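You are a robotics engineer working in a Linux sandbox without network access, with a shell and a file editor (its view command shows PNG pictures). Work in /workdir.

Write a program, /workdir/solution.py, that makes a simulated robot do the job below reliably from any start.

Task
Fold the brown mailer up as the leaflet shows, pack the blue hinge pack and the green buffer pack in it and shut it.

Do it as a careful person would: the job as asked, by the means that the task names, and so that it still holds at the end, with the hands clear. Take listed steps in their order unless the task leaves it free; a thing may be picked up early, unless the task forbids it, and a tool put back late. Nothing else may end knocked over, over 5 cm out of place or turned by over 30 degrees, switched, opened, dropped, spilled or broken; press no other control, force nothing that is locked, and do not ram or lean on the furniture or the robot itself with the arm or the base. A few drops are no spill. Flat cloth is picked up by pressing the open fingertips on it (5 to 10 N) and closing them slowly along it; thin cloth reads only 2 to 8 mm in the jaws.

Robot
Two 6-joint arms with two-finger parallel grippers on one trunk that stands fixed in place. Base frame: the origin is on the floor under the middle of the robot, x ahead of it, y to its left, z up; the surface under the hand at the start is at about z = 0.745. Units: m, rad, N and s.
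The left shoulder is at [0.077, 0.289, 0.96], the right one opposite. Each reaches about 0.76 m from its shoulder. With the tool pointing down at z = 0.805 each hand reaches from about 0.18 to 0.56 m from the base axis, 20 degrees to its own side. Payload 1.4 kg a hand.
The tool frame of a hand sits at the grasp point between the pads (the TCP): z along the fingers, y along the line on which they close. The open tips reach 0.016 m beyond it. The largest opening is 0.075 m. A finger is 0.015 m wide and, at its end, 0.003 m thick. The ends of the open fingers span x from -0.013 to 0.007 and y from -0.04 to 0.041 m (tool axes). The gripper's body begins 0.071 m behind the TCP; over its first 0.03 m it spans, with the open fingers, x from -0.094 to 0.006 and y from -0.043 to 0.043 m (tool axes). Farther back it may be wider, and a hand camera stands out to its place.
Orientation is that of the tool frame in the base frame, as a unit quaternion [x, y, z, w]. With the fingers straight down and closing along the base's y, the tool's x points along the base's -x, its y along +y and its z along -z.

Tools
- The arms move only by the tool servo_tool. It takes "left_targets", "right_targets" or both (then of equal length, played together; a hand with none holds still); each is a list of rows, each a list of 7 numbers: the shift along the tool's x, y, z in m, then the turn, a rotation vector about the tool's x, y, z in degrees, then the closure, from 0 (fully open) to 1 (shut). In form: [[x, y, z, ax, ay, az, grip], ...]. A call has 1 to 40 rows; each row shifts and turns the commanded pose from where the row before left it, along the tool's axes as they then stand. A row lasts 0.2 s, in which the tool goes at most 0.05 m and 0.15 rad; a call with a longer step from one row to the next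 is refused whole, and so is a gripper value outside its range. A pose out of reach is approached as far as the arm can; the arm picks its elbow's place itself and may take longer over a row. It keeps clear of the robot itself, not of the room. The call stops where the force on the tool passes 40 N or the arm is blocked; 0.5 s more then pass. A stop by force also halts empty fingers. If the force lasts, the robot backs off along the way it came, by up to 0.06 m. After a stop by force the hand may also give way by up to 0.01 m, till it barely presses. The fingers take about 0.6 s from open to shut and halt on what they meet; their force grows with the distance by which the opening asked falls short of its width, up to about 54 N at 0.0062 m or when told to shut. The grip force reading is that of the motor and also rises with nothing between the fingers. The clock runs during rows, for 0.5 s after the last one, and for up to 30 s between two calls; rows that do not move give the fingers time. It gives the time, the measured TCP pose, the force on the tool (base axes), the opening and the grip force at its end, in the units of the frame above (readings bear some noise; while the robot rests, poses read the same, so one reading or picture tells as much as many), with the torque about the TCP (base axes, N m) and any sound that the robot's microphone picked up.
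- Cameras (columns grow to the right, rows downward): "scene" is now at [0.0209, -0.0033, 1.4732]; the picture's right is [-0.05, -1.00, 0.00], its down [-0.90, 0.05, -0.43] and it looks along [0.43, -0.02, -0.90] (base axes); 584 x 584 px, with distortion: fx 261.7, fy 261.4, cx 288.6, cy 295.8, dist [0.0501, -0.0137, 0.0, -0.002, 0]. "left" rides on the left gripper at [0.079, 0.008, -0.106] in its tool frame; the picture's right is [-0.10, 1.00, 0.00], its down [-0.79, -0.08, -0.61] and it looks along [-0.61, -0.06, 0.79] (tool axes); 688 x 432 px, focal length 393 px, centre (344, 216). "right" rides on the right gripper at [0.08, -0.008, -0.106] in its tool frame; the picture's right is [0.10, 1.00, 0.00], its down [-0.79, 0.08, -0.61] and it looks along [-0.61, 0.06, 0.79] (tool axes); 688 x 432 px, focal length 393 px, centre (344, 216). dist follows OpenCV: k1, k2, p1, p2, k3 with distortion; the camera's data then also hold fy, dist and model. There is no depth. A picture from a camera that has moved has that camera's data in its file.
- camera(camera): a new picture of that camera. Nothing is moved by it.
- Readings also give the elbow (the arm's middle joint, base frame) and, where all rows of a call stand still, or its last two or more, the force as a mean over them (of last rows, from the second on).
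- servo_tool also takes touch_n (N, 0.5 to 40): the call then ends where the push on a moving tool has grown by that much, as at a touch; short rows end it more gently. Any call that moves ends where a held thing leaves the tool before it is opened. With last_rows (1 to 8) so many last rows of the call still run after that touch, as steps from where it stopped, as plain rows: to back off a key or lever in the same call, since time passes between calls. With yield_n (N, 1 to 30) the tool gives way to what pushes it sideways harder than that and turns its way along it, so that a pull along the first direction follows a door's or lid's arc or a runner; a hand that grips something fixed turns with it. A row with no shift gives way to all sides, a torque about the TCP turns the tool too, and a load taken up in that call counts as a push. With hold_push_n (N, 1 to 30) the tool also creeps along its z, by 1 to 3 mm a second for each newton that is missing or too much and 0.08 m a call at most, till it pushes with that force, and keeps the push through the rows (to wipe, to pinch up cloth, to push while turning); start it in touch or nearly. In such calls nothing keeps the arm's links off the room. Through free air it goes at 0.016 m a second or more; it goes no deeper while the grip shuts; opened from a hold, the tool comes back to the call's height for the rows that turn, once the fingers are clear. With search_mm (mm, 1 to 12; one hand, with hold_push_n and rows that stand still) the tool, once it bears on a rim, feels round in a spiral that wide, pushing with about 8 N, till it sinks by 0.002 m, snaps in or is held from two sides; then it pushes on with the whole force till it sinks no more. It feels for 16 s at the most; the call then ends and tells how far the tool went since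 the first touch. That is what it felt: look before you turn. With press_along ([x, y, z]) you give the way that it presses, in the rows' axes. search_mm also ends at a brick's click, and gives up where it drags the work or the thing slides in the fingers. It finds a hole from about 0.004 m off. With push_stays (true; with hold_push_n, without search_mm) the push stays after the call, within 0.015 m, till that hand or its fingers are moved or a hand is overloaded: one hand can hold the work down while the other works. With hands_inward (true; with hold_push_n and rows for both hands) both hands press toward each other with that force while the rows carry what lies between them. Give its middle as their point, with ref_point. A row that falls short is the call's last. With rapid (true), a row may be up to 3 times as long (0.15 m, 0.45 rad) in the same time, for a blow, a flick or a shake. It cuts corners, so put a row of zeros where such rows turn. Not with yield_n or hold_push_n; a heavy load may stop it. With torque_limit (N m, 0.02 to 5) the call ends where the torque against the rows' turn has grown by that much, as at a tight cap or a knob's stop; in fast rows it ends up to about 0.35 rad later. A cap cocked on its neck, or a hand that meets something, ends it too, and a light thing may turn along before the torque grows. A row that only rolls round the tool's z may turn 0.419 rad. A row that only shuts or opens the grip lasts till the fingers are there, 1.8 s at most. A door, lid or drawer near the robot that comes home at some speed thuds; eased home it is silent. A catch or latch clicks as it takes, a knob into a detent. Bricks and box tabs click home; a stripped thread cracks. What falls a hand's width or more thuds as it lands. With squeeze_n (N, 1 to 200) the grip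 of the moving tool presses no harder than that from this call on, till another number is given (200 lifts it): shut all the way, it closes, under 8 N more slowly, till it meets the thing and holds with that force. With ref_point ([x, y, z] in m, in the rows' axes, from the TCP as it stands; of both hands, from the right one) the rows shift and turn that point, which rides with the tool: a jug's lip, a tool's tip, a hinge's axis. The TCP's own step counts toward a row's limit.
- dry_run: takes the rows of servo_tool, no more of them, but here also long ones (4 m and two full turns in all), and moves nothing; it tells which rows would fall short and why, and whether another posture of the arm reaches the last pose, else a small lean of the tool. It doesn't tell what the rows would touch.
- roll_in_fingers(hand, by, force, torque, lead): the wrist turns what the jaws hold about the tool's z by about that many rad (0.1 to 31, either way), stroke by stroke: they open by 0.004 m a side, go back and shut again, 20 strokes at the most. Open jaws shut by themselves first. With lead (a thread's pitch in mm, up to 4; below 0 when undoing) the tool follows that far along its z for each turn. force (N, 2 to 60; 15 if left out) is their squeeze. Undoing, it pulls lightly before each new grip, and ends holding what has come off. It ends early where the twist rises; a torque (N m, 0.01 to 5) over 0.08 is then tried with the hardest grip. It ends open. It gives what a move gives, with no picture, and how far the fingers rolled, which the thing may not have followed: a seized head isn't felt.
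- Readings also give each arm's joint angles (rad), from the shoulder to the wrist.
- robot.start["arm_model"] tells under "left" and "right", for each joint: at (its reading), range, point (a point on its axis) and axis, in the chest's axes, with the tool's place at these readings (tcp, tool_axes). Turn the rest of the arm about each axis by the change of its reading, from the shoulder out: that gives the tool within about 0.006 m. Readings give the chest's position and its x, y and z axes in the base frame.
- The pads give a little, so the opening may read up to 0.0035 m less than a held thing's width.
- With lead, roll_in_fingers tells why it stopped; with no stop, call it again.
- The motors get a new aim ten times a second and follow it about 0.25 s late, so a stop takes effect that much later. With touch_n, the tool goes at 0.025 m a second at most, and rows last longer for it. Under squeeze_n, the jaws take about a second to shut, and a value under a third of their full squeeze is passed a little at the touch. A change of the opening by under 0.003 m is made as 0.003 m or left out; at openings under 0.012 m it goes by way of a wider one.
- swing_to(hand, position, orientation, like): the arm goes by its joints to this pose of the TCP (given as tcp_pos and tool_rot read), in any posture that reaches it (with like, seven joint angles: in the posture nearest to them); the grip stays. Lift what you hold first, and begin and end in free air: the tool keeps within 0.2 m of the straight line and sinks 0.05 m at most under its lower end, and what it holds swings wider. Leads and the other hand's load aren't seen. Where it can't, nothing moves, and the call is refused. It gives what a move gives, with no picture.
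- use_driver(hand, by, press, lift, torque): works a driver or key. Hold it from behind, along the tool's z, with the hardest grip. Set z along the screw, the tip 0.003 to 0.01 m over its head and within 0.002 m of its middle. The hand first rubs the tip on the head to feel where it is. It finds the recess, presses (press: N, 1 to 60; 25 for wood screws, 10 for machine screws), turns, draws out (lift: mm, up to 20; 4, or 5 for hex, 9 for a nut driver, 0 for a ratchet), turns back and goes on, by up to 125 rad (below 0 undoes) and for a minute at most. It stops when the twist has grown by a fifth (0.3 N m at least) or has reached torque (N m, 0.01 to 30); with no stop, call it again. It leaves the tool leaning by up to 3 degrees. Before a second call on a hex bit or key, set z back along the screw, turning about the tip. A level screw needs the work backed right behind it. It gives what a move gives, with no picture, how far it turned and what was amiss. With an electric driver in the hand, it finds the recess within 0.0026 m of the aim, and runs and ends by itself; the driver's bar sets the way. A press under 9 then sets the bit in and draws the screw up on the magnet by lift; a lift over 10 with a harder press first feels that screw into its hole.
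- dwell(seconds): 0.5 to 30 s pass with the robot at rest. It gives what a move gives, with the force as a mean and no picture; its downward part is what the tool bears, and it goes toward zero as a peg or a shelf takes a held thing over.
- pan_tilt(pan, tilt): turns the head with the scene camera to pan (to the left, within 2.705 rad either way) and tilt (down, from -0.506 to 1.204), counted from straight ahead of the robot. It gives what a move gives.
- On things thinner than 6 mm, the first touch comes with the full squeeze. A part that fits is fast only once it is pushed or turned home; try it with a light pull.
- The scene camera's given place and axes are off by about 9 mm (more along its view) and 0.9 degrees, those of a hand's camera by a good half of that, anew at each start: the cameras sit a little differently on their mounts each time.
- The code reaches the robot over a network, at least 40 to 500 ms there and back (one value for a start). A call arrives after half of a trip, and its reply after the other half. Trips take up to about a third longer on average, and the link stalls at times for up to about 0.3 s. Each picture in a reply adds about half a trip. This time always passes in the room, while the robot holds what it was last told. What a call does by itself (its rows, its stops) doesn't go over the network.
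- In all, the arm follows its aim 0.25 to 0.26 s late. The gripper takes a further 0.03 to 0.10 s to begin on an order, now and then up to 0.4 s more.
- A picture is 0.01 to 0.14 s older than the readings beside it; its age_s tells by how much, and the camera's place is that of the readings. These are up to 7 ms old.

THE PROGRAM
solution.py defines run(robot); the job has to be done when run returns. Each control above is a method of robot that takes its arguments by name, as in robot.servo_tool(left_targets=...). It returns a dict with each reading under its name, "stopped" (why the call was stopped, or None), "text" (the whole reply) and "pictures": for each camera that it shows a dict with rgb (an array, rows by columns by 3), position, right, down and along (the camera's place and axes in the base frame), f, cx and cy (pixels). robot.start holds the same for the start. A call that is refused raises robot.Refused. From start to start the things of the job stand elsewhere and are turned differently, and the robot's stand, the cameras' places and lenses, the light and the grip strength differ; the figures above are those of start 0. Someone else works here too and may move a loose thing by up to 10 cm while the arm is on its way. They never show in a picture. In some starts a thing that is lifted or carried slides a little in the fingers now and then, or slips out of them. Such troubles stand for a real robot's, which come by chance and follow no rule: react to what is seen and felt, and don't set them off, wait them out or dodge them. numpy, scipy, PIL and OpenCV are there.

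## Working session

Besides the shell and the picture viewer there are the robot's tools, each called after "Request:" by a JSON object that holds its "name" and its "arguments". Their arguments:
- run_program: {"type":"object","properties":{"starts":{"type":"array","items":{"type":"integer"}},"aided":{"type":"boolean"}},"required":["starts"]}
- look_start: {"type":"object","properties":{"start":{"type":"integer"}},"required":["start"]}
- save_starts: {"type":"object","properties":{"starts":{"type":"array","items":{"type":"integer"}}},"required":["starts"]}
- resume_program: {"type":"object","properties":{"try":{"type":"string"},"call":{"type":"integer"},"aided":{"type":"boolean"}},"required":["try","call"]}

Start 0 reads:
time_s: 0.0
left_tcp_pos: [0.3155, 0.1123, 0.9578]
left_tool_rot: [0.0, 1.0, 0.004, 0.003]
left_ft_force: [-0.1, 0.4, -0.1]
left_moment: [0.03, 0.03, 0.0]
left_opening: 0.075
left_finger_force: 0.1
left_joint angles: [0.564, 0.312, 0.0, 1.55, 1.279, 1.578, 0.564]
left_elbow: [0.1461, 0.2459, 1.211]
right_tcp_pos: [0.3641, -0.2028, 0.9577]
right_tool_rot: [-0.001, 1.0, 0.004, -0.001]
right_ft_force: [0.1, 0.4, -0.1]
right_moment: [0.01, -0.02, 0.01]
right_opening: 0.075
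right_finger_force: 0.1
right_joint angles: [0.269, 0.346, 0.0, 1.506, 1.29, 1.564, 0.269]
right_elbow: [0.1662, -0.271, 1.2079]
chest position: [0.0, 0.0, 0.9601]
chest axes: [[1.0, 0.0, 0.0], [0.0, 1.0, 0.0], [0.0, 0.0, 1.0]]
head pan, tilt: [-0.051, 1.124]
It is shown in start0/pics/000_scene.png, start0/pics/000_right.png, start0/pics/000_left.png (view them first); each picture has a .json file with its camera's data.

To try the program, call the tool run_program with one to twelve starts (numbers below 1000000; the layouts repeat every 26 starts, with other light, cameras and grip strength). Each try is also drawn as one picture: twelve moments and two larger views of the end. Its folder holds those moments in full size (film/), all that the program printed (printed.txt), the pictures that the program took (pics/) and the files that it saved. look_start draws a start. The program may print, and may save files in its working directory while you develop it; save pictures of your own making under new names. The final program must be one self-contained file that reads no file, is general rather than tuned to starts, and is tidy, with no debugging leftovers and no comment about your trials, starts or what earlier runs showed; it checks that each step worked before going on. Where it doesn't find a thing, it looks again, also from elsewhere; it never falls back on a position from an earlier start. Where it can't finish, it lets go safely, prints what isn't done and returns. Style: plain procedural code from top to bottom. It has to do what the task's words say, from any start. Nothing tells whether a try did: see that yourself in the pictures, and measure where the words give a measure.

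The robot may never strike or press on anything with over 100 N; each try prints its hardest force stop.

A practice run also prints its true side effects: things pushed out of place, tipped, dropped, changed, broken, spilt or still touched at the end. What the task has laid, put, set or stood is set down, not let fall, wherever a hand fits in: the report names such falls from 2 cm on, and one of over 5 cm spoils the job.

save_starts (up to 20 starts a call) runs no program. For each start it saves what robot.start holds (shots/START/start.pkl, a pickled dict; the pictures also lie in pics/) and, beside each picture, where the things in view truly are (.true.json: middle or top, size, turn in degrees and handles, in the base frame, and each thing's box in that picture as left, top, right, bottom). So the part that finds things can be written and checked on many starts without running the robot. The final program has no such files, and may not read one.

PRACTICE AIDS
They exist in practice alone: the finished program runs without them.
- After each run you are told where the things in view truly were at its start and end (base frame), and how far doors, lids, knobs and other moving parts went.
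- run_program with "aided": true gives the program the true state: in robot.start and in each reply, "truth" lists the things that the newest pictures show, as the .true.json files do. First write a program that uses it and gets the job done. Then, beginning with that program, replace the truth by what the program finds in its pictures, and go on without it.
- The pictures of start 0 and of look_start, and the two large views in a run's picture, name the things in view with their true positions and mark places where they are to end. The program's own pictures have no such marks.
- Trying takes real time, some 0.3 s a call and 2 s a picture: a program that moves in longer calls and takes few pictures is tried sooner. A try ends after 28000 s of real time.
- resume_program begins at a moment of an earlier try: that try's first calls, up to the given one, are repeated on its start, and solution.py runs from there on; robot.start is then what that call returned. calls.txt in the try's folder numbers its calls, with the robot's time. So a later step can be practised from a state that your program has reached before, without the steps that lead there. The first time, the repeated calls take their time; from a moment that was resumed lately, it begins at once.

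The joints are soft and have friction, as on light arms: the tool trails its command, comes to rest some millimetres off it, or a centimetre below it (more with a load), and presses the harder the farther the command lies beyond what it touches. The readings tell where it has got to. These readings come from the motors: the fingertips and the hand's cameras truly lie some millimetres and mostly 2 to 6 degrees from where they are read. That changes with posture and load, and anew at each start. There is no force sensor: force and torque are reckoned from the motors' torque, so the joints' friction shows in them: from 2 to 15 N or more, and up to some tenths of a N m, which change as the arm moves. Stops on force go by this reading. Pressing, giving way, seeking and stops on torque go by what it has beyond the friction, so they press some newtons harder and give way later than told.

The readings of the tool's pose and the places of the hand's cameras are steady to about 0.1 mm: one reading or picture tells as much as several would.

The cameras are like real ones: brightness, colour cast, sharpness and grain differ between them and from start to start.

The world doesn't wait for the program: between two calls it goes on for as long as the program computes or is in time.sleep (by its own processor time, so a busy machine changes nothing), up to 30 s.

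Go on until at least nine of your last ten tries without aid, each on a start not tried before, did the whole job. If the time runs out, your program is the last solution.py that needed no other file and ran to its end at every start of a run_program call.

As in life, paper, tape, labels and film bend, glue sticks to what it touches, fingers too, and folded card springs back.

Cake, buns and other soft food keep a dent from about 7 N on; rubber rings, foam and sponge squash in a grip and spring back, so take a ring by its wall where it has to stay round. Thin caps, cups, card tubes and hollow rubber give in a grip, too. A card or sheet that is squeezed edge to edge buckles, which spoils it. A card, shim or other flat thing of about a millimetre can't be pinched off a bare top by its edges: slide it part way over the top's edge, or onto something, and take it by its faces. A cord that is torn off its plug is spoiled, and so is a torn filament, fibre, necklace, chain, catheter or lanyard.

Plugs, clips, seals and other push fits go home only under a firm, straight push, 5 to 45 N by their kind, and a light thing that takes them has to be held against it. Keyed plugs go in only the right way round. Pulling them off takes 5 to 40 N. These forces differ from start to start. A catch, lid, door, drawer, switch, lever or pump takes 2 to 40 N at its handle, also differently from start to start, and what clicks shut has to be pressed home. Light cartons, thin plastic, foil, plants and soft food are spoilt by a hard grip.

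```bash
cd /workdir; ls -laR . | head -50; cat start0/pics/*.json; nproc; free -g; python3 -c "import cv2, scipy, numpy; print(cv2.__version__, scipy.__version__, numpy.__version__)"; pip list 2>/dev/null
```

```text
.:
total 16
drwxr-xr-x  4 agent agent 4096 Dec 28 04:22 .
drwxr-xr-x 22 root  root  4096 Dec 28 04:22 ..
drwxr-xr-x  2 agent agent 4096 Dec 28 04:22 pics
drwxr-xr-x  3 agent agent 4096 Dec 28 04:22 start0

./pics:
total 8
drwxr-xr-x 2 agent agent 4096 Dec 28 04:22 .
drwxr-xr-x 4 agent agent 4096 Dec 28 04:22 ..

./start0:
total 12
drwxr-xr-x 3 agent agent 4096 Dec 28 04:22 .
drwxr-xr-x 4 agent agent 4096 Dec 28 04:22 ..
drwxr-xr-x 2 agent agent 4096 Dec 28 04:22 pics

./start0/pics:
total 1372
drwxr-xr-x 2 agent agent   4096 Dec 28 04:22 .
drwxr-xr-x 3 agent agent   4096 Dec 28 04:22 ..
-rw-r--r-- 1 agent agent    197 Jan  1  1970 000_left.json
-rw-r--r-- 1 agent agent 461788 Jan  1  1970 000_left.png
-rw-r--r-- 1 agent agent    199 Jan  1  1970 000_right.json
-rw-r--r-- 1 agent agent 362264 Jan  1  1970 000_right.png
-rw-r--r-- 1 agent agent    275 Jan  1  1970 000_scene.json
-rw-r--r-- 1 agent agent 553448 Jan  1  1970 000_scene.png
{"position": [0.2355, 0.119, 1.0635], "right": [0.0975, 0.9952, 0.0064], "down": [0.7846, -0.0809, 0.6147], "along": [0.6122, -0.055, -0.7887], "f": 392.6, "cx": 344.0, "cy": 216.0, "age_s": 0.038}{"position": [0.2852, -0.2107, 1.0643], "right": [-0.0974, 0.9952, 0.0066], "down": [0.7888, 0.0732, 0.6103], "along": [0.6069, 0.0647, -0.7921], "f": 392.6, "cx": 344.0, "cy": 216.0, "age_s": 0.033}{"position": [0.0209, -0.0033, 1.4732], "right": [-0.0502, -0.9987, 0.0], "down": [-0.9005, 0.0452, -0.4325], "along": [0.4319, -0.0217, -0.9016], "f": 261.7, "cx": 288.6, "cy": 295.8, "fy": 261.4, "dist": [0.0501, -0.0137, 0.0, -0.002, 0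], "model": "radial", "age_s": 0.032}2
               total        used        free      shared  buff/cache   available
Mem:               3           0           3           0           0           3
Swap:              0           0           0
4.12.0 1.16.1 2.3.5
```

View /workdir/start0/pics/000_scene.png

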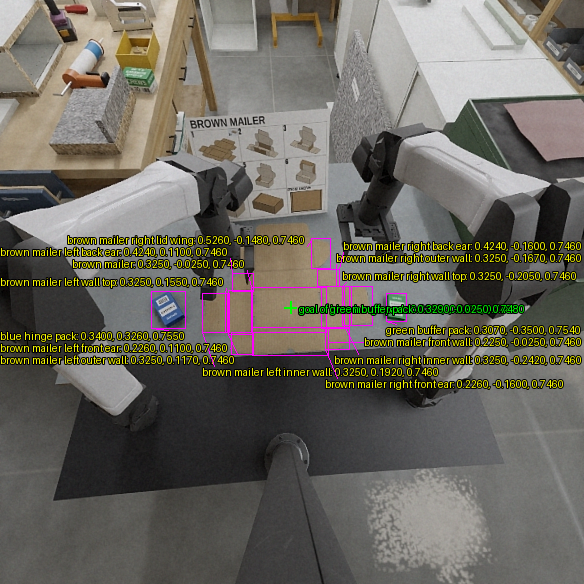

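View /workdir/start0/pics/000_right.png

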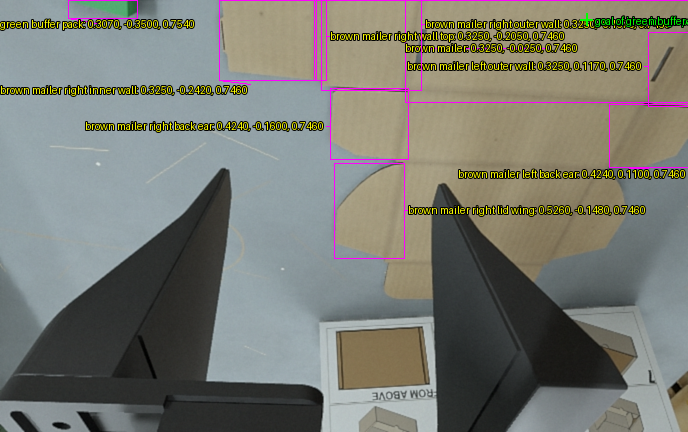

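View /workdir/start0/pics/000_left.png

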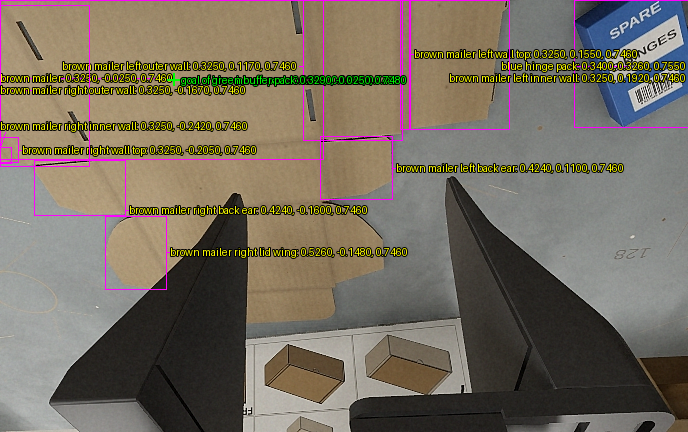

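Request:
{"name": "save_starts", "arguments": {"starts": [0,1,2,3,4,5,6,7,8,9,10,11,12,13,14,15,16,17,18,19]}}

```text
shots/0: start.pkl, pics/000_scene.true.json, pics/000_right.true.json, pics/000_left.true.json
shots/1: start.pkl, pics/000_scene.true.json, pics/000_right.true.json, pics/000_left.true.json
shots/2: start.pkl, pics/000_scene.true.json, pics/000_right.true.json, pics/000_left.true.json
shots/3: start.pkl, pics/000_scene.true.json, pics/000_right.true.json, pics/000_left.true.json
shots/4: start.pkl, pics/000_scene.true.json, pics/000_right.true.json, pics/000_left.true.json
shots/5: start.pkl, pics/000_scene.true.json, pics/000_right.true.json, pics/000_left.true.json
shots/6: start.pkl, pics/000_scene.true.json, pics/000_right.true.json, pics/000_left.true.json
shots/7: start.pkl, pics/000_scene.true.json, pics/000_right.true.json, pics/000_left.true.json
shots/8: start.pkl, pics/000_scene.true.json, pics/000_right.true.json, pics/000_left.true.json
shots/9: start.pkl, pics/000_scene.true.json, pics/000_right.true.json, pics/000_left.true.json
shots/10: start.pkl, pics/000_scene.true.json, pics/000_right.true.json, pics/000_left.true.json
shots/11: start.pkl, pics/000_scene.true.json, pics/000_right.true.json, pics/000_left.true.json
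shots/12: start.pkl, pics/000_scene.true.json, pics/000_right.true.json, pics/000_left.true.json
shots/13: start.pkl, pics/000_scene.true.json, pics/000_right.true.json, pics/000_left.true.json
shots/14: start.pkl, pics/000_scene.true.json, pics/000_right.true.json, pics/000_left.true.json
shots/15: start.pkl, pics/000_scene.true.json, pics/000_right.true.json, pics/000_left.true.json
shots/16: start.pkl, pics/000_scene.true.json, pics/000_right.true.json, pics/000_left.true.json
shots/17: start.pkl, pics/000_scene.true.json, pics/000_right.true.json, pics/000_left.true.json
shots/18: start.pkl, pics/000_scene.true.json, pics/000_right.true.json, pics/000_left.true.json
shots/19: start.pkl, pics/000_scene.true.json, pics/000_right.true.json, pics/000_left.true.json
```

Request:
{"name": "save_starts", "arguments": {"starts": [20,21,22,23,24,25]}}

```text
shots/20: start.pkl, pics/000_scene.true.json, pics/000_right.true.json, pics/000_left.true.json
shots/21: start.pkl, pics/000_scene.true.json, pics/000_right.true.json, pics/000_left.true.json
shots/22: start.pkl, pics/000_scene.true.json, pics/000_right.true.json, pics/000_left.true.json
shots/23: start.pkl, pics/000_scene.true.json, pics/000_right.true.json, pics/000_left.true.json
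shots/24: start.pkl, pics/000_scene.true.json, pics/000_right.true.json, pics/000_left.true.json
shots/25: start.pkl, pics/000_scene.true.json, pics/000_right.true.json, pics/000_left.true.json
```

```bash
cd /workdir; ls shots/0 shots/0/pics; cat shots/0/pics/000_scene.true.json; echo; python3 -c "
import pickle
s=pickle.load(open('shots/0/start.pkl','rb'))
for k,v in s.items():
    if k=='pictures':
        for c,p in v.items(): print(c,{a:(b.shape if hasattr(b,'shape') and b.size>20 else b) for a,b in p.items()})
    else: print(k,repr(v))
"
```

```text
shots/0:
pics
start.pkl

shots/0/pics:
000_left.json
000_left.png
000_left.true.json
000_right.json
000_right.png
000_right.true.json
000_scene.json
000_scene.png
000_scene.true.json
{"time_s": 0.0, "things": [{"name": "brown mailer", "centre": [0.325, -0.025, 0.746], "size": [0.216, 0.133, 0.003], "yaw": -90.0, "tilt": 0, "foot_top_z": [0.745, 0.748], "box": [251, 287, 326, 332]}, {"name": "blue hinge pack", "centre": [0.34, 0.326, 0.755], "size": [0.055, 0.095, 0.021], "yaw": 123.0, "tilt": 0, "foot_top_z": [0.745, 0.766], "box": [151, 291, 185, 328]}, {"name": "brown mailer inside", "top": [0.329, -0.025, 0.748], "size": [0.172, 0.106], "yaw": -90.0}, {"name": "green buffer pack", "centre": [0.307, -0.35, 0.754], "size": [0.05, 0.075, 0.019], "yaw": -103.0, "tilt": 0, "foot_top_z": [0.745, 0.764], "box": [386, 293, 406, 321]}, {"name": "brown mailer left outer wall", "centre": [0.325, 0.117, 0.746], "moves": "turns", "axis": [1.0, 0.0, 0.0], "pivot": [0.325, 0.083, 0.746], "now": 0.0, "shut_open": [90.0, 0.0], "box": [228, 290, 252, 334]}, {"name": "brown mailer right wall top", "centre": [0.325, -0.205, 0.746], "moves": "turns", "axis": [-1.0, 0.0, 0.0], "pivot": [0.325, -0.201, 0.746], "now": 0.0, "shut_open": [90.0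, 0.0], "box": [342, 286, 351, 325]}, {"name": "brown mailer left wall top", "centre": [0.325, 0.155, 0.746], "moves": "turns", "axis": [1.0, 0.0, 0.0], "pivot": [0.325, 0.151, 0.746], "now": 0.0, "shut_open": [90.0, 0.0], "box": [225, 293, 229, 332]}, {"name": "brown mailer right outer wall", "centre": [0.325, -0.167, 0.746], "moves": "turns", "axis": [-1.0, 0.0, 0.0], "pivot": [0.325, -0.133, 0.746], "now": 0.0, "shut_open": [90.0, 0.0], "box": [321, 286, 349, 328]}, {"name": "brown mailer right inner wall", "centre": [0.325, -0.242, 0.746], "handles": [[0.325, -0.267, 0.746]], "moves": "turns", "axis": [-1.0, 0.0, 0.0], "pivot": [0.325, -0.208, 0.746], "now": 0.0, "shut_open": [90.0, 0.0], "box": [344, 286, 372, 325]}, {"name": "brown mailer right back ear", "centre": [0.424, -0.16, 0.746], "handles": [[0.42, -0.184, 0.746]], "moves": "turns", "axis": [-1.0, 0.0, 0.0], "pivot": [0.426, -0.13, 0.746], "now": 0.0, "shut_open": [90.0, 0.0], "box": [317, 269, 339, 286]}, {"name": "brown mailer left inner wall", "centre": [0.325, 0.192, 0.746], "handles": [[0.325, 0.217, 0.746]], "moves": "turns", "axis": [1.0, 0.0, 0.0], "pivot": [0.325, 0.158, 0.746], "now": 0.0, "shut_open": [90.0, 0.0], "box": [202, 293, 227, 332]}, {"name": "brown mailer left front ear", "centre": [0.226, 0.11, 0.746], "handles": [[0.23, 0.134, 0.746]], "moves": "turns", "axis": [1.0, 0.0, 0.0], "pivot": [0.224, 0.08, 0.746], "now": -0.0, "shut_open": [90.0, 0.0], "box": [231, 332, 253, 354]}, {"name": "brown mailer left back ear", "centre": [0.424, 0.11, 0.746], "handles": [[0.42, 0.134, 0.746]], "moves": "turns", "axis": [1.0, 0.0, 0.0], "pivot": [0.426, 0.08, 0.746], "now": 0.0, "shut_open": [90.0, 0.0], "box": [232, 273, 253, 291]}, {"name": "brown mailer right front ear", "centre": [0.226, -0.16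, 0.746], "handles": [[0.23, -0.184, 0.746]], "moves": "turns", "axis": [-1.0, 0.0, 0.0], "pivot": [0.224, -0.13, 0.746], "now": -0.0, "shut_open": [90.0, 0.0], "box": [325, 327, 349, 349]}, {"name": "brown mailer front wall", "centre": [0.225, -0.025, 0.746], "moves": "turns", "axis": [0.0, 1.0, 0.0], "pivot": [0.259, -0.025, 0.746], "now": 0.0, "shut_open": [90.0, 0.0], "box": [252, 327, 328, 355]}, {"name": "brown mailer right lid wing", "centre": [0.526, -0.148, 0.746], "handles": [[0.539, -0.173, 0.746]], "moves": "turns", "axis": [-1.0, 0.0, 0.0], "pivot": [0.523, -0.122, 0.746], "now": 0.0, "shut_open": [90.0, 0.0], "box": [311, 238, 330, 268]}]}
stopped None
text 'time_s: 0.0\nleft_tcp_pos: [0.3155, 0.1123, 0.9578]\nleft_tool_rot: [0.0, 1.0, 0.004, 0.003]\nleft_ft_force: [-0.1, 0.4, -0.1]\nleft_moment: [0.03, 0.03, 0.0]\nleft_opening: 0.075\nleft_finger_force: 0.1\nleft_joint angles: [0.564, 0.312, 0.0, 1.55, 1.279, 1.578, 0.564]\nleft_elbow: [0.1461, 0.2459, 1.211]\nright_tcp_pos: [0.3641, -0.2028, 0.9577]\nright_tool_rot: [-0.001, 1.0, 0.004, -0.001]\nright_ft_force: [0.1, 0.4, -0.1]\nright_moment: [0.01, -0.02, 0.01]\nright_opening: 0.075\nright_finger_force: 0.1\nright_joint angles: [0.269, 0.346, 0.0, 1.506, 1.29, 1.564, 0.269]\nright_elbow: [0.1662, -0.271, 1.2079]\nchest position: [0.0, 0.0, 0.9601]\nchest axes: [[1.0, 0.0, 0.0], [0.0, 1.0, 0.0], [0.0, 0.0, 1.0]]\nhead pan, tilt: [-0.051, 1.124]'
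time_s 0.0
left_tcp_pos [0.3155, 0.1123, 0.9578]
left_tool_rot [0.0, 1.0, 0.004, 0.003]
left_ft_force [-0.1, 0.4, -0.1]
left_moment [0.03, 0.03, 0.0]
left_opening 0.075
left_finger_force 0.1
left_joint angles [0.564, 0.312, 0.0, 1.55, 1.279, 1.578, 0.564]
left_elbow [0.1461, 0.2459, 1.211]
right_tcp_pos [0.3641, -0.2028, 0.9577]
right_tool_rot [-0.001, 1.0, 0.004, -0.001]
right_ft_force [0.1, 0.4, -0.1]
right_moment [0.01, -0.02, 0.01]
right_opening 0.075
right_finger_force 0.1
right_joint angles [0.269, 0.346, 0.0, 1.506, 1.29, 1.564, 0.269]
right_elbow [0.1662, -0.271, 1.2079]
chest position [0.0, 0.0, 0.9601]
chest axes [[1.0, 0.0, 0.0], [0.0, 1.0, 0.0], [0.0, 0.0, 1.0]]
head pan, tilt [-0.051, 1.124]
scene {'position': array([ 0.0209, -0.0033,  1.4732]), 'right': array([-0.0502, -0.9987,  0.    ]), 'down': array([-0.9005,  0.0452, -0.4325]), 'along': array([ 0.4319, -0.0217, -0.9016]), 'f': 261.7, 'cx': 288.6, 'cy': 295.8, 'fy': 261.4, 'dist': array([ 0.0501, -0.0137,  0.    , -0.002 ,  0.    ]), 'model': 'radial', 'age_s': 0.032, 'rgb': (584, 584, 3)}
right {'position': array([ 0.2852, -0.2107,  1.0643]), 'right': array([-0.0974,  0.9952,  0.0066]), 'down': array([0.7888, 0.0732, 0.6103]), 'along': array([ 0.6069,  0.0647, -0.7921]), 'f': 392.6, 'cx': 344.0, 'cy': 216.0, 'age_s': 0.033, 'rgb': (432, 688, 3)}
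left {'position': array([0.2355, 0.119 , 1.0635]), 'right': array([0.0975, 0.9952, 0.0064]), 'down': array([ 0.7846, -0.0809,  0.6147]), 'along': array([ 0.6122, -0.055 , -0.7887]), 'f': 392.6, 'cx': 344.0, 'cy': 216.0, 'age_s': 0.038, 'rgb': (432, 688, 3)}
arm_model {'left': {'at': [0.56339, 0.31259, 0.0, 1.54898, 1.27915, 1.57865, 0.56409], 'range': [[-2.58309, 3.01942], [-1.53589, 2.05949], [0.0, 0.0], [0.03491, 3.05433], [-1.53589, 1.53589], [0.03491, 3.10669], [-2.05949, 2.05949]], 'point': [[0.06, 0.3, -0.0409], [0.0769, 0.2893, 0.0], [0.0769, 0.2893, 0.0], [0.1455, 0.2459, 0.2512], [0.3585, 0.1114, 0.2384], [0.392, 0.0903, 0.1645], [0.3588, 0.1116, 0.1291]], 'axis': [[0.0, 0.0, -1.0], [0.534, 0.8455, 0.0], [0.0, 0.0, 0.0], [0.534, 0.8455, 0.0], [0.534, 0.8455, 0.0], [0.8455, -0.534, 0.0009], [-0.0049, -0.0061, 1.0]], 'slides': [False, False, False, False, False, False, False], 'tcp': [0.3154, 0.1124, -0.0021], 'tool_axes': [[-1.0, -0.0007, -0.0049], [-0.0008, 1.0, 0.0061], [0.0049, 0.0061, -1.0]]}, 'right': {'at': [0.26948, 0.34627, 0.0, 1.50587, 1.2898, 1.56416, 0.26843], 'range': [[-2.58309, 3.01942], [-1.53589, 2.05949], [0.0, 0.0], [0.03491, 3.05433], [-1.53589, 1.53589], [0.03491, 3.10669], [-2.05949, 2.05949]], 'point': [[0.06, -0.3, -0.0409], [0.0793, -0.2946, 0.0], [0.0793, -0.2946, 0.0], [0.1656, -0.2708, 0.2483], [0.4085, -0.2037, 0.238], [0.4466, -0.1932, 0.164], [0.4085, -0.2035, 0.1287]], 'axis': [[0.0, 0.0, 1.0], [-0.2663, 0.9639, 0.0], [0.0, 0.0, 0.0], [-0.2663, 0.9639, 0.0], [-0.2663, 0.9639, 0.0], [-0.9639, -0.2663, 0.0002], [-0.0019, 0.0064, -1.0]], 'slides': [False, False, False, False, False, False, False], 'tcp': [0.3642, -0.2027, -0.0022], 'tool_axes': [[-1.0, -0.0011, 0.0019], [-0.0011, 1.0, 0.0064], [-0.0019, 0.0064, -1.0]]}}
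```

View /workdir/shots/0/pics/000_scene.png

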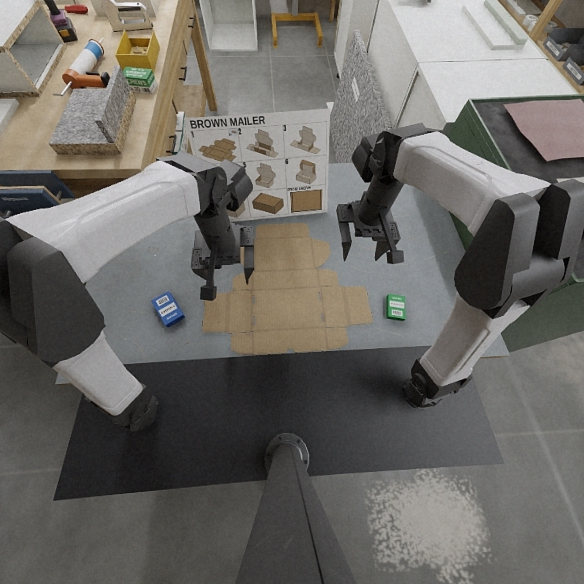

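```bash
cd /workdir; cat > /tmp/a.py <<'E'
import json,cv2,numpy as np
ims=[]
for i in range(26):
    T={}
    for c in ['scene','left','right']:
        for t in json.load(open(f'shots/{i}/pics/000_{c}.true.json'))['things']: T[t['name']]=t
    m=T['brown mailer']
    print(i,m['centre'],m['size'],m['yaw'],'|',[ (n,T[n]['centre'],T[n]['size'],T[n]['yaw']) for n in T if not n.startswith('brown mailer')])
    im=cv2.imread(f'shots/{i}/pics/000_scene.png')[80:400,100:480]
    im=im.copy();cv2.putText(im,str(i),(5,25),0,0.9,(0,0,255),2);ims.append(im)
ims+= [ims[0]*0]*2
cv2.imwrite('/tmp/m1.png',np.vstack([np.hstack(ims[r*4:r*4+4]) for r in range(4)]))
cv2.imwrite('/tmp/m2.png',np.vstack([np.hstack(ims[r*4:r*4+4]) for r in range(4,7)]))
E
python3 /tmp/a.py
```

```text
0 [0.325, -0.025, 0.746] [0.216, 0.133, 0.003] -90.0 | [('blue hinge pack', [0.34, 0.326, 0.755], [0.055, 0.095, 0.021], 123.0), ('green buffer pack', [0.307, -0.35, 0.754], [0.05, 0.075, 0.019], -103.0)]
1 [0.425, -0.025, 0.746] [0.216, 0.133, 0.003] -90.0 | [('blue hinge pack', [0.486, 0.331, 0.755], [0.055, 0.095, 0.021], 13.0), ('green buffer pack', [0.475, -0.371, 0.754], [0.05, 0.075, 0.019], -74.0)]
2 [0.375, -0.025, 0.746] [0.216, 0.133, 0.003] -90.0 | [('blue hinge pack', [0.44, 0.312, 0.755], [0.055, 0.095, 0.021], 83.0), ('green buffer pack', [0.389, -0.379, 0.754], [0.05, 0.075, 0.019], -79.0)]
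3 [0.375, 0.025, 0.746] [0.216, 0.133, 0.003] -90.0 | [('blue hinge pack', [0.428, 0.361, 0.755], [0.055, 0.095, 0.021], -105.0), ('green buffer pack', [0.412, -0.336, 0.754], [0.05, 0.075, 0.019], -91.0)]
4 [0.325, 0.075, 0.746] [0.216, 0.133, 0.003] -90.0 | [('blue hinge pack', [0.386, 0.435, 0.755], [0.055, 0.095, 0.021], -170.0), ('green buffer pack', [0.31, -0.275, 0.754], [0.05, 0.075, 0.019], -87.0)]
5 [0.292, 0.075, 0.746] [0.216, 0.133, 0.003] -90.0 | [('blue hinge pack', [0.351, 0.436, 0.755], [0.055, 0.095, 0.021], 17.0), ('green buffer pack', [0.305, -0.242, 0.754], [0.05, 0.075, 0.019], -79.0)]
6 [0.375, -0.075, 0.746] [0.216, 0.133, 0.003] -90.0 | [('blue hinge pack', [0.377, 0.276, 0.755], [0.055, 0.095, 0.021], -119.0), ('green buffer pack', [0.406, -0.422, 0.754], [0.05, 0.075, 0.019], -82.0)]
7 [0.425, 0.025, 0.746] [0.216, 0.133, 0.003] -90.0 | [('blue hinge pack', [0.427, 0.366, 0.755], [0.055, 0.095, 0.021], -179.0), ('green buffer pack', [0.433, -0.329, 0.754], [0.05, 0.075, 0.019], -121.0)]
8 [0.375, -0.025, 0.746] [0.216, 0.133, 0.003] -90.0 | [('blue hinge pack', [0.415, 0.324, 0.755], [0.055, 0.095, 0.021], 0.0), ('green buffer pack', [0.36, -0.349, 0.754], [0.05, 0.075, 0.019], -101.0)]
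9 [0.425, -0.025, 0.746] [0.216, 0.133, 0.003] -90.0 | [('blue hinge pack', [0.4, 0.334, 0.755], [0.055, 0.095, 0.021], 59.0), ('green buffer pack', [0.457, -0.368, 0.754], [0.05, 0.075, 0.019], -97.0)]
10 [0.375, -0.025, 0.746] [0.216, 0.133, 0.003] -90.0 | [('blue hinge pack', [0.356, 0.336, 0.755], [0.055, 0.095, 0.021], -169.0), ('green buffer pack', [0.397, -0.375, 0.754], [0.05, 0.075, 0.019], -105.0)]
11 [0.375, 0.025, 0.746] [0.216, 0.133, 0.003] -90.0 | [('blue hinge pack', [0.356, 0.391, 0.755], [0.055, 0.095, 0.021], -23.0), ('green buffer pack', [0.392, -0.323, 0.754], [0.05, 0.075, 0.019], -87.0)]
12 [0.325, 0.125, 0.746] [0.216, 0.133, 0.003] -90.0 | [('blue hinge pack', [0.307, 0.475, 0.755], [0.055, 0.095, 0.021], 52.0), ('green buffer pack', [0.338, -0.23, 0.754], [0.05, 0.075, 0.019], -95.0)]
13 [0.425, 0.125, 0.746] [0.216, 0.133, 0.003] -90.0 | [('blue hinge pack', [0.457, 0.447, 0.755], [0.055, 0.095, 0.021], -93.0), ('green buffer pack', [0.494, -0.211, 0.754], [0.05, 0.075, 0.019], -84.0)]
14 [0.375, 0.125, 0.746] [0.216, 0.133, 0.003] -90.0 | [('blue hinge pack', [0.38, 0.464, 0.755], [0.055, 0.095, 0.021], -99.0), ('green buffer pack', [0.441, -0.23, 0.754], [0.05, 0.075, 0.019], -80.0)]
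15 [0.375, -0.025, 0.746] [0.216, 0.133, 0.003] -90.0 | [('blue hinge pack', [0.433, 0.336, 0.755], [0.055, 0.095, 0.021], 71.0), ('green buffer pack', [0.415, -0.382, 0.754], [0.05, 0.075, 0.019], -94.0)]
16 [0.375, 0.075, 0.746] [0.216, 0.133, 0.003] -90.0 | [('blue hinge pack', [0.38, 0.419, 0.755], [0.055, 0.095, 0.021], -84.0), ('green buffer pack', [0.415, -0.283, 0.754], [0.05, 0.075, 0.019], -57.0)]
17 [0.425, 0.025, 0.746] [0.216, 0.133, 0.003] -90.0 | [('blue hinge pack', [0.436, 0.375, 0.755], [0.055, 0.095, 0.021], -176.0), ('green buffer pack', [0.492, -0.32, 0.754], [0.05, 0.075, 0.019], -96.0)]
18 [0.375, 0.075, 0.746] [0.216, 0.133, 0.003] -90.0 | [('blue hinge pack', [0.37, 0.433, 0.755], [0.055, 0.095, 0.021], -120.0), ('green buffer pack', [0.399, -0.286, 0.754], [0.05, 0.075, 0.019], -96.0)]
19 [0.325, 0.025, 0.746] [0.216, 0.133, 0.003] -90.0 | [('blue hinge pack', [0.331, 0.387, 0.755], [0.055, 0.095, 0.021], 91.0), ('green buffer pack', [0.36, -0.304, 0.754], [0.05, 0.075, 0.019], -89.0)]
20 [0.425, -0.025, 0.746] [0.216, 0.133, 0.003] -90.0 | [('blue hinge pack', [0.471, 0.326, 0.755], [0.055, 0.095, 0.021], -110.0), ('green buffer pack', [0.493, -0.383, 0.754], [0.05, 0.075, 0.019], -87.0)]
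21 [0.375, 0.025, 0.746] [0.216, 0.133, 0.003] -90.0 | [('blue hinge pack', [0.369, 0.388, 0.755], [0.055, 0.095, 0.021], 45.0), ('green buffer pack', [0.391, -0.333, 0.754], [0.05, 0.075, 0.019], -66.0)]
22 [0.375, -0.075, 0.746] [0.216, 0.133, 0.003] -90.0 | [('blue hinge pack', [0.362, 0.272, 0.755], [0.055, 0.095, 0.021], -14.0), ('green buffer pack', [0.387, -0.427, 0.754], [0.05, 0.075, 0.019], -90.0)]
23 [0.375, -0.025, 0.746] [0.216, 0.133, 0.003] -90.0 | [('blue hinge pack', [0.37, 0.329, 0.755], [0.055, 0.095, 0.021], -101.0), ('green buffer pack', [0.371, -0.362, 0.754], [0.05, 0.075, 0.019], -90.0)]
24 [0.375, 0.125, 0.746] [0.216, 0.133, 0.003] -90.0 | [('blue hinge pack', [0.383, 0.48, 0.755], [0.055, 0.095, 0.021], -74.0), ('green buffer pack', [0.447, -0.239, 0.754], [0.05, 0.075, 0.019], -84.0)]
25 [0.375, 0.075, 0.746] [0.216, 0.133, 0.003] -90.0 | [('blue hinge pack', [0.426, 0.423, 0.755], [0.055, 0.095, 0.021], 173.0), ('green buffer pack', [0.407, -0.275, 0.754], [0.05, 0.075, 0.019], -79.0)]
```

View /tmp/m1.png

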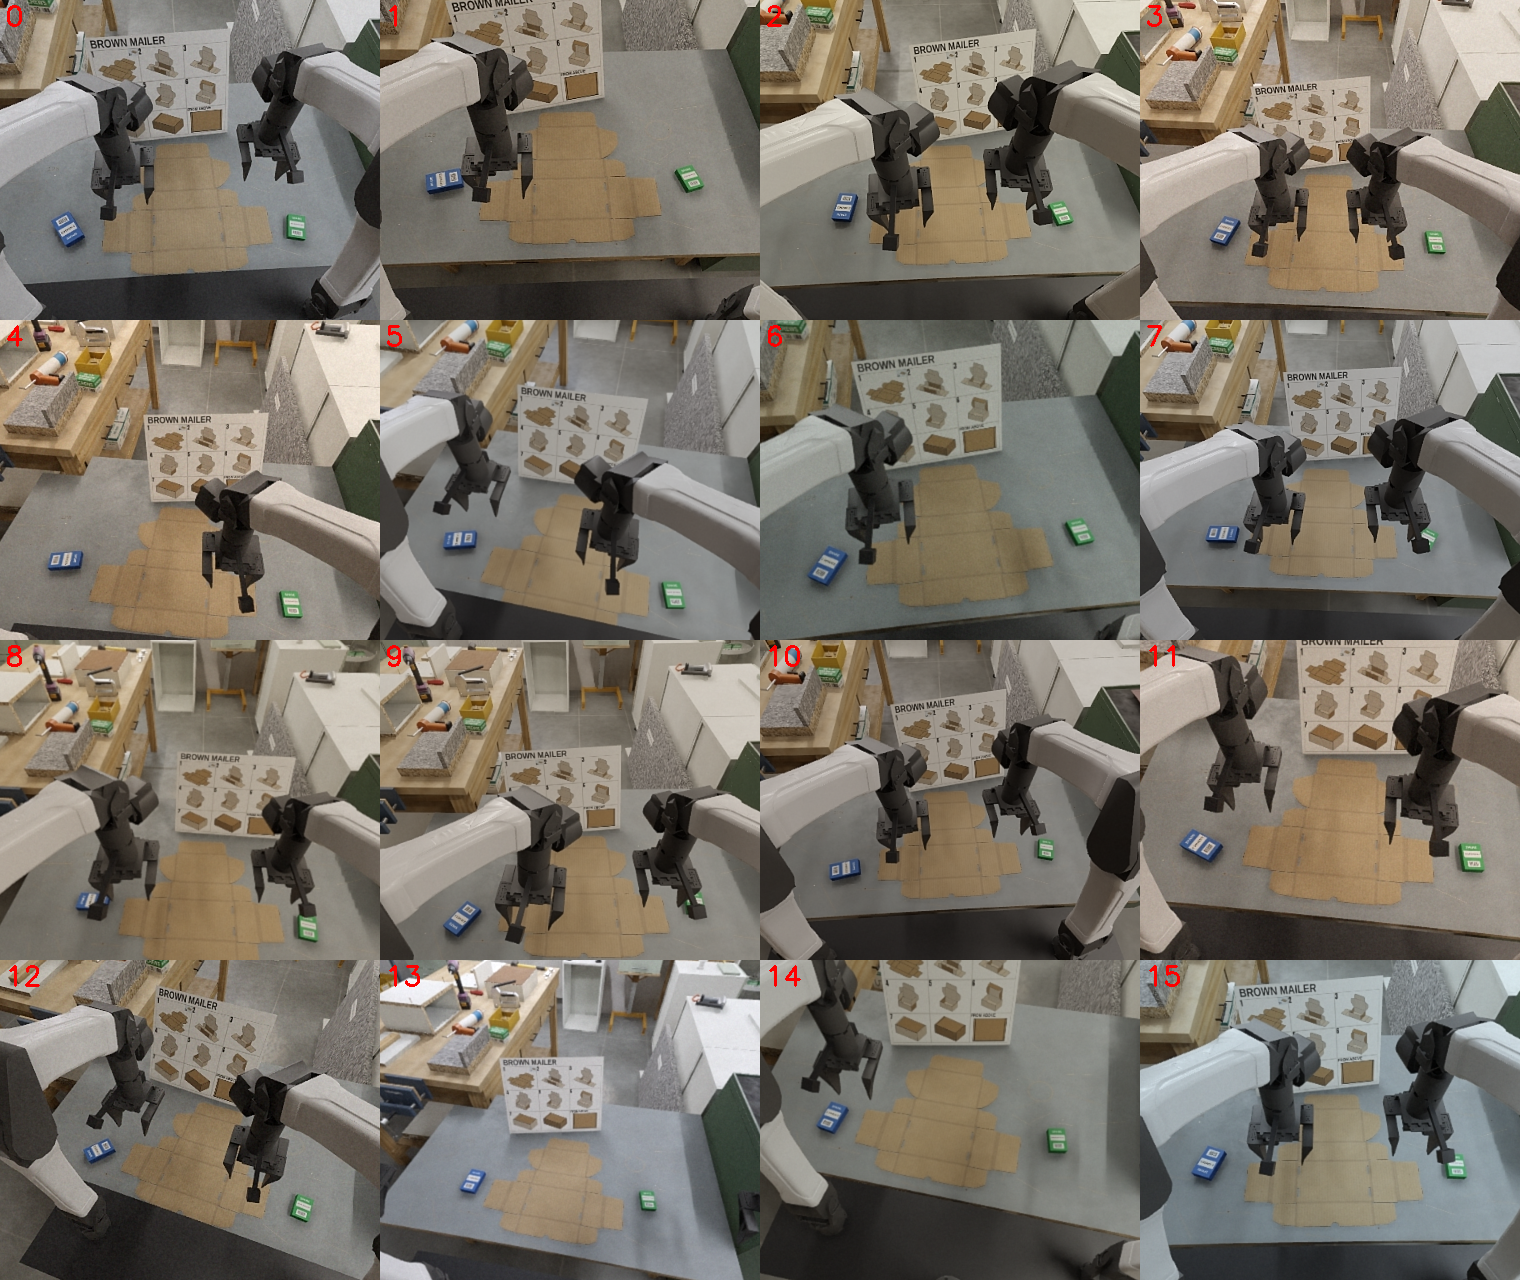

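View /tmp/m2.png

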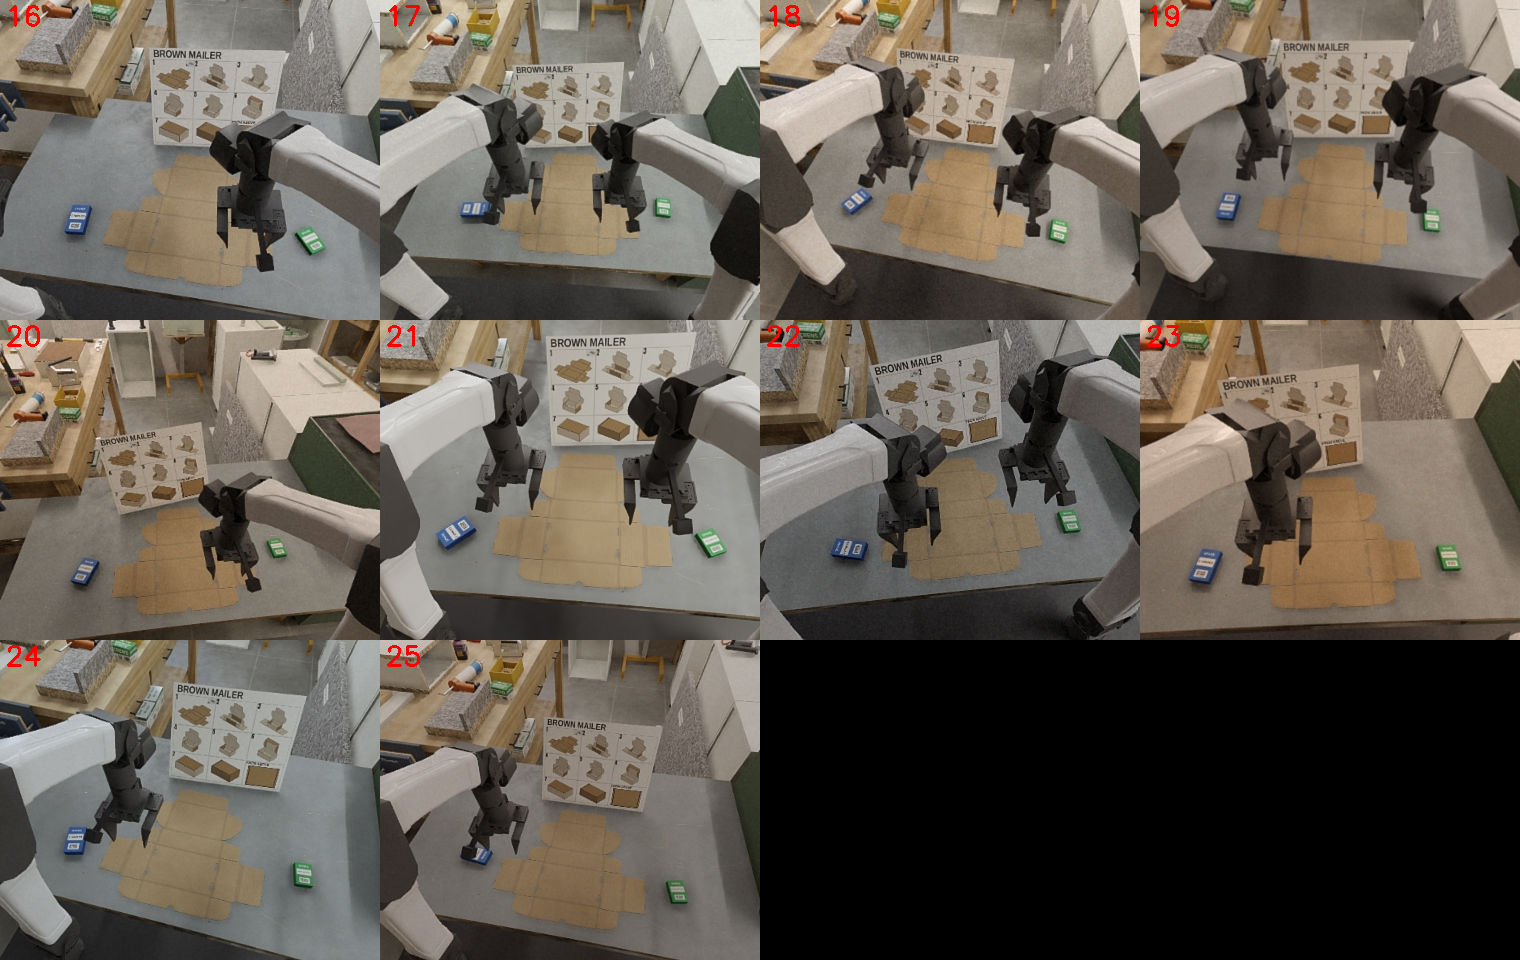

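```bash
cd /workdir; cat > /tmp/a.py <<'E'
import json,cv2,numpy as np,pickle
G={}
for i in range(26):
    T={}
    for c in ['scene','left','right']:
        for t in json.load(open(f'shots/{i}/pics/000_{c}.true.json'))['things']: T[t['name']]=t
    m=np.array(T['brown mailer']['centre'])
    for n,t in T.items():
        if 'pivot' in t:
            G.setdefault(n,set()).add((tuple(np.round(np.array(t['centre'])-m,3).tolist()),tuple(np.round(np.array(t['pivot'])-m,3).tolist()),tuple(t['axis']),tuple(tuple(np.round(np.array(h)-m,3).tolist()) for h in t.get('handles',[])),t['now'],tuple(t['shut_open'])))
    s=pickle.load(open(f'shots/{i}/start.pkl','rb'))
    print(i,s['left_tcp_pos'],s['right_tcp_pos'],s['chest position'],s['pictures']['scene']['position'],s['pictures']['scene']['f'],s['head pan, tilt'] if 'head pan, tilt' in s else '', [n for n in T if 'mailer' not in n and 'pack' not in n])
for n in sorted(G):
    print(n)
    for g in list(G[n])[:2]: print('   ',g)
im=cv2.imread('shots/21/pics/000_scene.png')[80:220,250:450]
im2=cv2.imread('shots/24/pics/000_scene.png')[110:250,240:440]
cv2.imwrite('/tmp/l.png',np.vstack([cv2.resize(i,None,fx=5,fy=5,interpolation=cv2.INTER_CUBIC) for i in (im,im2)]))
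E
python3 /tmp/a.py
```

```text
0 [0.3155, 0.1123, 0.9578] [0.3641, -0.2028, 0.9577] [0.0, 0.0, 0.9601] [ 0.0209 -0.0033  1.4732] 261.7 [-0.051, 1.124] []
1 [0.3175, 0.1033, 0.9609] [0.2522, -0.4708, 1.0178] [-0.0001, 0.0001, 0.96] [ 0.0209 -0.0035  1.4732] 287.6 [-0.052, 1.124] []
2 [0.2628, 0.0784, 0.9793] [0.2942, -0.1555, 0.9927] [0.0002, 0.0001, 0.9602] [ 0.0232 -0.0036  1.4751] 245.8 [-0.052, 1.094] []
3 [0.308, 0.125, 0.9585] [0.3151, -0.1012, 0.9579] [0.0, -0.0001, 0.96] [0.0296 0.0028 1.481 ] 243.3 [0.037, 1.012] []
4 [0.2222, 0.5075, 1.0005] [0.2666, -0.0618, 0.9577] [-0.0, -0.0001, 0.9599] [0.0315 0.0089 1.4835] 249.4 [0.113, 0.981] []
5 [0.3528, 0.3079, 0.9579] [0.2702, -0.0302, 0.9572] [0.0001, -0.0, 0.9601] [0.025  0.0148 1.4779] 253.5 [0.206, 1.054] []
6 [0.3231, 0.0882, 0.9579] [0.2295, -0.5003, 0.9895] [0.0002, -0.0, 0.96] [ 0.0267 -0.0068  1.4785] 295.2 [-0.094, 1.047] []
7 [0.3089, 0.125, 0.9583] [0.3023, -0.1386, 0.9978] [-0.0001, -0.0001, 0.96] [0.0252 0.002  1.4768] 240.9 [0.028, 1.072] []
8 [0.2988, 0.1468, 1.0251] [0.342, -0.1961, 0.9578] [0.0001, 0.0002, 0.9598] [0.0368 0.004  1.4893] 250.7 [0.049, 0.909] []
9 [0.2619, 0.0747, 0.9993] [0.3424, -0.1951, 0.9581] [-0.0001, -0.0, 0.9598] [3.8000e-02 4.0000e-04 1.4907e+00] 266.9 [0.005, 0.892] []
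10 [0.3185, 0.088, 0.959] [0.3511, -0.1794, 0.9582] [0.0001, -0.0001, 0.96] [ 0.0226 -0.0042  1.4745] 223.7 [-0.061, 1.103] []
11 [0.3638, 0.2098, 0.9584] [0.3131, -0.1132, 0.9586] [-0.0001, 0.0, 0.96] [0.0208 0.0078 1.4733] 296.7 [0.117, 1.122] []
12 [0.3191, 0.3002, 0.9581] [0.2732, -0.0217, 0.9583] [-0.0, 0.0001, 0.9601] [0.0162 0.0231 1.4726] 227.9 [0.356, 1.133] []
13 [0.209, 0.5072, 0.9871] [0.2984, -0.4051, 0.9541] [-0.0, 0.0, 0.96] [0.0332 0.0126 1.486 ] 223.2 [0.157, 0.949] []
14 [0.352, 0.3141, 0.9579] [0.2989, -0.3943, 0.9563] [-0.0, -0.0001, 0.96] [0.0131 0.013  1.4682] 266.1 [0.216, 1.201] []
15 [0.3243, 0.0851, 0.9582] [0.3471, -0.188, 0.9579] [0.0, 0.0001, 0.9599] [ 0.0229 -0.002   1.4747] 280.6 [-0.028, 1.1] []
16 [0.2303, 0.5009, 0.9565] [0.2682, -0.0564, 0.9789] [-0.0001, 0.0, 0.9598] [0.026  0.0123 1.4785] 270.5 [0.168, 1.047] []
17 [0.3, 0.1445, 1.0086] [0.3174, -0.1005, 0.9585] [-0.0001, -0.0, 0.9599] [0.0264 0.0052 1.4781] 228.2 [0.073, 1.052] []
18 [0.3323, 0.2135, 0.9848] [0.3148, -0.1029, 0.9581] [-0.0002, 0.0003, 0.9599] [0.0223 0.0137 1.4754] 226.0 [0.199, 1.089] []
19 [0.3433, 0.1948, 0.9584] [0.3077, -0.1262, 0.9847] [0.0001, 0.0002, 0.9601] [0.0175 0.0073 1.4707] 226.1 [0.113, 1.161] []
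20 [0.2708, 0.4497, 1.0073] [0.3053, -0.1311, 0.9578] [0.0001, 0.0, 0.9601] [ 0.0361 -0.0081  1.4889] 230.9 [-0.098, 0.915] []
21 [0.3535, 0.177, 0.9582] [0.3149, -0.107, 0.9902] [0.0, 0.0, 0.9599] [0.021  0.0054 1.4733] 282.2 [0.08, 1.121] []
22 [0.2686, 0.0528, 0.9585] [0.3314, -0.2143, 0.9867] [0.0, 0.0001, 0.96] [ 0.0218 -0.0064  1.4741] 245.6 [-0.094, 1.11] []
23 [0.2625, 0.0779, 1.0028] [0.253, -0.4751, 1.0097] [0.0, -0.0001, 0.9599] [ 0.0282 -0.0025  1.4797] 268.7 [-0.033, 1.031] []
24 [0.316, 0.2356, 0.9583] [0.3024, -0.3955, 0.9536] [-0.0, 0.0, 0.9599] [0.0235 0.0178 1.4773] 260.8 [0.251, 1.065] []
25 [0.3471, 0.2556, 0.9579] [0.2881, -0.4222, 0.9544] [-0.0001, 0.0002, 0.9602] [0.028  0.0131 1.4806] 240.9 [0.176, 1.019] []
brown mailer back wall
    ((0.101, 0.0, 0.0), (0.067, 0.0, 0.0), (0.0, -1.0, 0.0), (), -0.0, (90.0, 0.0))
    ((0.1, 0.0, 0.0), (0.066, 0.0, 0.0), (-0.01, -1.0, 0.0), (), -0.0, (90.0, 0.0))
brown mailer front wall
    ((-0.101, 0.001, 0.0), (-0.067, 0.001, 0.0), (0.01, 1.0, 0.0), (), 0.0, (90.0, 0.0))
    ((-0.1, 0.0, 0.0), (-0.066, 0.0, 0.0), (0.0, 1.0, 0.0), (), 0.0, (90.0, 0.0))
brown mailer left back ear
    ((0.099, 0.135, 0.0), (0.101, 0.105, 0.0), (1.0, 0.0, 0.0), ((0.095, 0.159, 0.0),), 0.0, (90.0, 0.0))
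    ((0.099, 0.135, 0.0), (0.101, 0.105, 0.0), (1.0, -0.01, 0.0), ((0.096, 0.159, 0.0),), 0.0, (90.0, 0.0))
brown mailer left front ear
    ((-0.099, 0.135, 0.0), (-0.101, 0.105, 0.0), (1.0, 0.0, 0.0), ((-0.095, 0.159, 0.0),), -0.0, (90.0, 0.0))
brown mailer left inner wall
    ((0.001, 0.217, 0.0), (0.001, 0.184, 0.0), (1.0, -0.01, 0.0), ((0.001, 0.243, 0.0),), 0.0, (90.0, 0.0))
    ((0.0, 0.217, 0.0), (0.0, 0.183, 0.0), (1.0, 0.0, 0.0), ((0.0, 0.242, 0.0),), 0.0, (90.0, 0.0))
brown mailer left lid wing
    ((0.201, 0.123, 0.0), (0.198, 0.097, 0.0), (1.0, 0.0, 0.0), ((0.214, 0.148, 0.0),), 0.0, (90.0, 0.0))
    ((0.201, 0.122, 0.0), (0.198, 0.096, 0.0), (1.0, -0.01, 0.0), ((0.215, 0.147, 0.0),), 0.0, (90.0, 0.0))
brown mailer left outer wall
    ((0.0, 0.143, 0.0), (0.0, 0.109, 0.0), (1.0, -0.01, 0.0), (), 0.0, (90.0, 0.0))
    ((0.0, 0.142, 0.0), (0.0, 0.108, 0.0), (1.0, 0.0, 0.0), (), 0.0, (90.0, 0.0))
brown mailer left wall top
    ((0.0, 0.18, 0.0), (0.0, 0.177, 0.0), (1.0, -0.01, 0.0), (), 0.0, (90.0, 0.0))
    ((0.0, 0.18, 0.0), (0.0, 0.176, 0.0), (1.0, 0.0, 0.0), (), 0.0, (90.0, 0.0))
brown mailer lid
    ((0.199, 0.0, 0.0), (0.135, 0.0, 0.0), (0.0, -1.0, 0.0), (), 0.0, (90.0, 0.0))
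brown mailer right back ear
    ((0.098, -0.135, 0.0), (0.1, -0.105, 0.0), (-1.0, 0.01, 0.0), ((0.094, -0.159, 0.0),), 0.0, (90.0, 0.0))
    ((0.099, -0.135, 0.0), (0.101, -0.105, 0.0), (-1.0, 0.0, 0.0), ((0.095, -0.159, 0.0),), 0.0, (90.0, 0.0))
brown mailer right front ear
    ((-0.099, -0.135, 0.0), (-0.101, -0.105, 0.0), (-1.0, 0.0, 0.0), ((-0.095, -0.159, 0.0),), -0.0, (90.0, 0.0))
    ((-0.1, -0.134, 0.0), (-0.102, -0.104, 0.0), (-1.0, 0.01, 0.0), ((-0.097, -0.158, 0.0),), -0.0, (90.0, 0.0))
brown mailer right inner wall
    ((0.0, -0.217, 0.0), (0.0, -0.183, 0.0), (-1.0, 0.0, 0.0), ((0.0, -0.242, 0.0),), 0.0, (90.0, 0.0))
    ((-0.002, -0.216, 0.0), (-0.001, -0.183, 0.0), (-1.0, 0.01, 0.0), ((-0.002, -0.242, 0.0),), 0.0, (90.0, 0.0))
brown mailer right lid wing
    ((0.201, -0.123, 0.0), (0.198, -0.097, 0.0), (-1.0, 0.0, 0.0), ((0.214, -0.148, 0.0),), 0.0, (90.0, 0.0))
brown mailer right outer wall
    ((0.0, -0.142, 0.0), (0.0, -0.108, 0.0), (-1.0, 0.0, 0.0), (), 0.0, (90.0, 0.0))
    ((-0.001, -0.142, 0.0), (-0.001, -0.108, 0.0), (-1.0, 0.01, 0.0), (), 0.0, (90.0, 0.0))
brown mailer right wall top
    ((0.0, -0.18, 0.0), (0.0, -0.176, 0.0), (-1.0, 0.0, 0.0), (), 0.0, (90.0, 0.0))
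    ((-0.001, -0.179, 0.0), (-0.001, -0.176, 0.0), (-1.0, 0.01, 0.0), (), 0.0, (90.0, 0.0))
```

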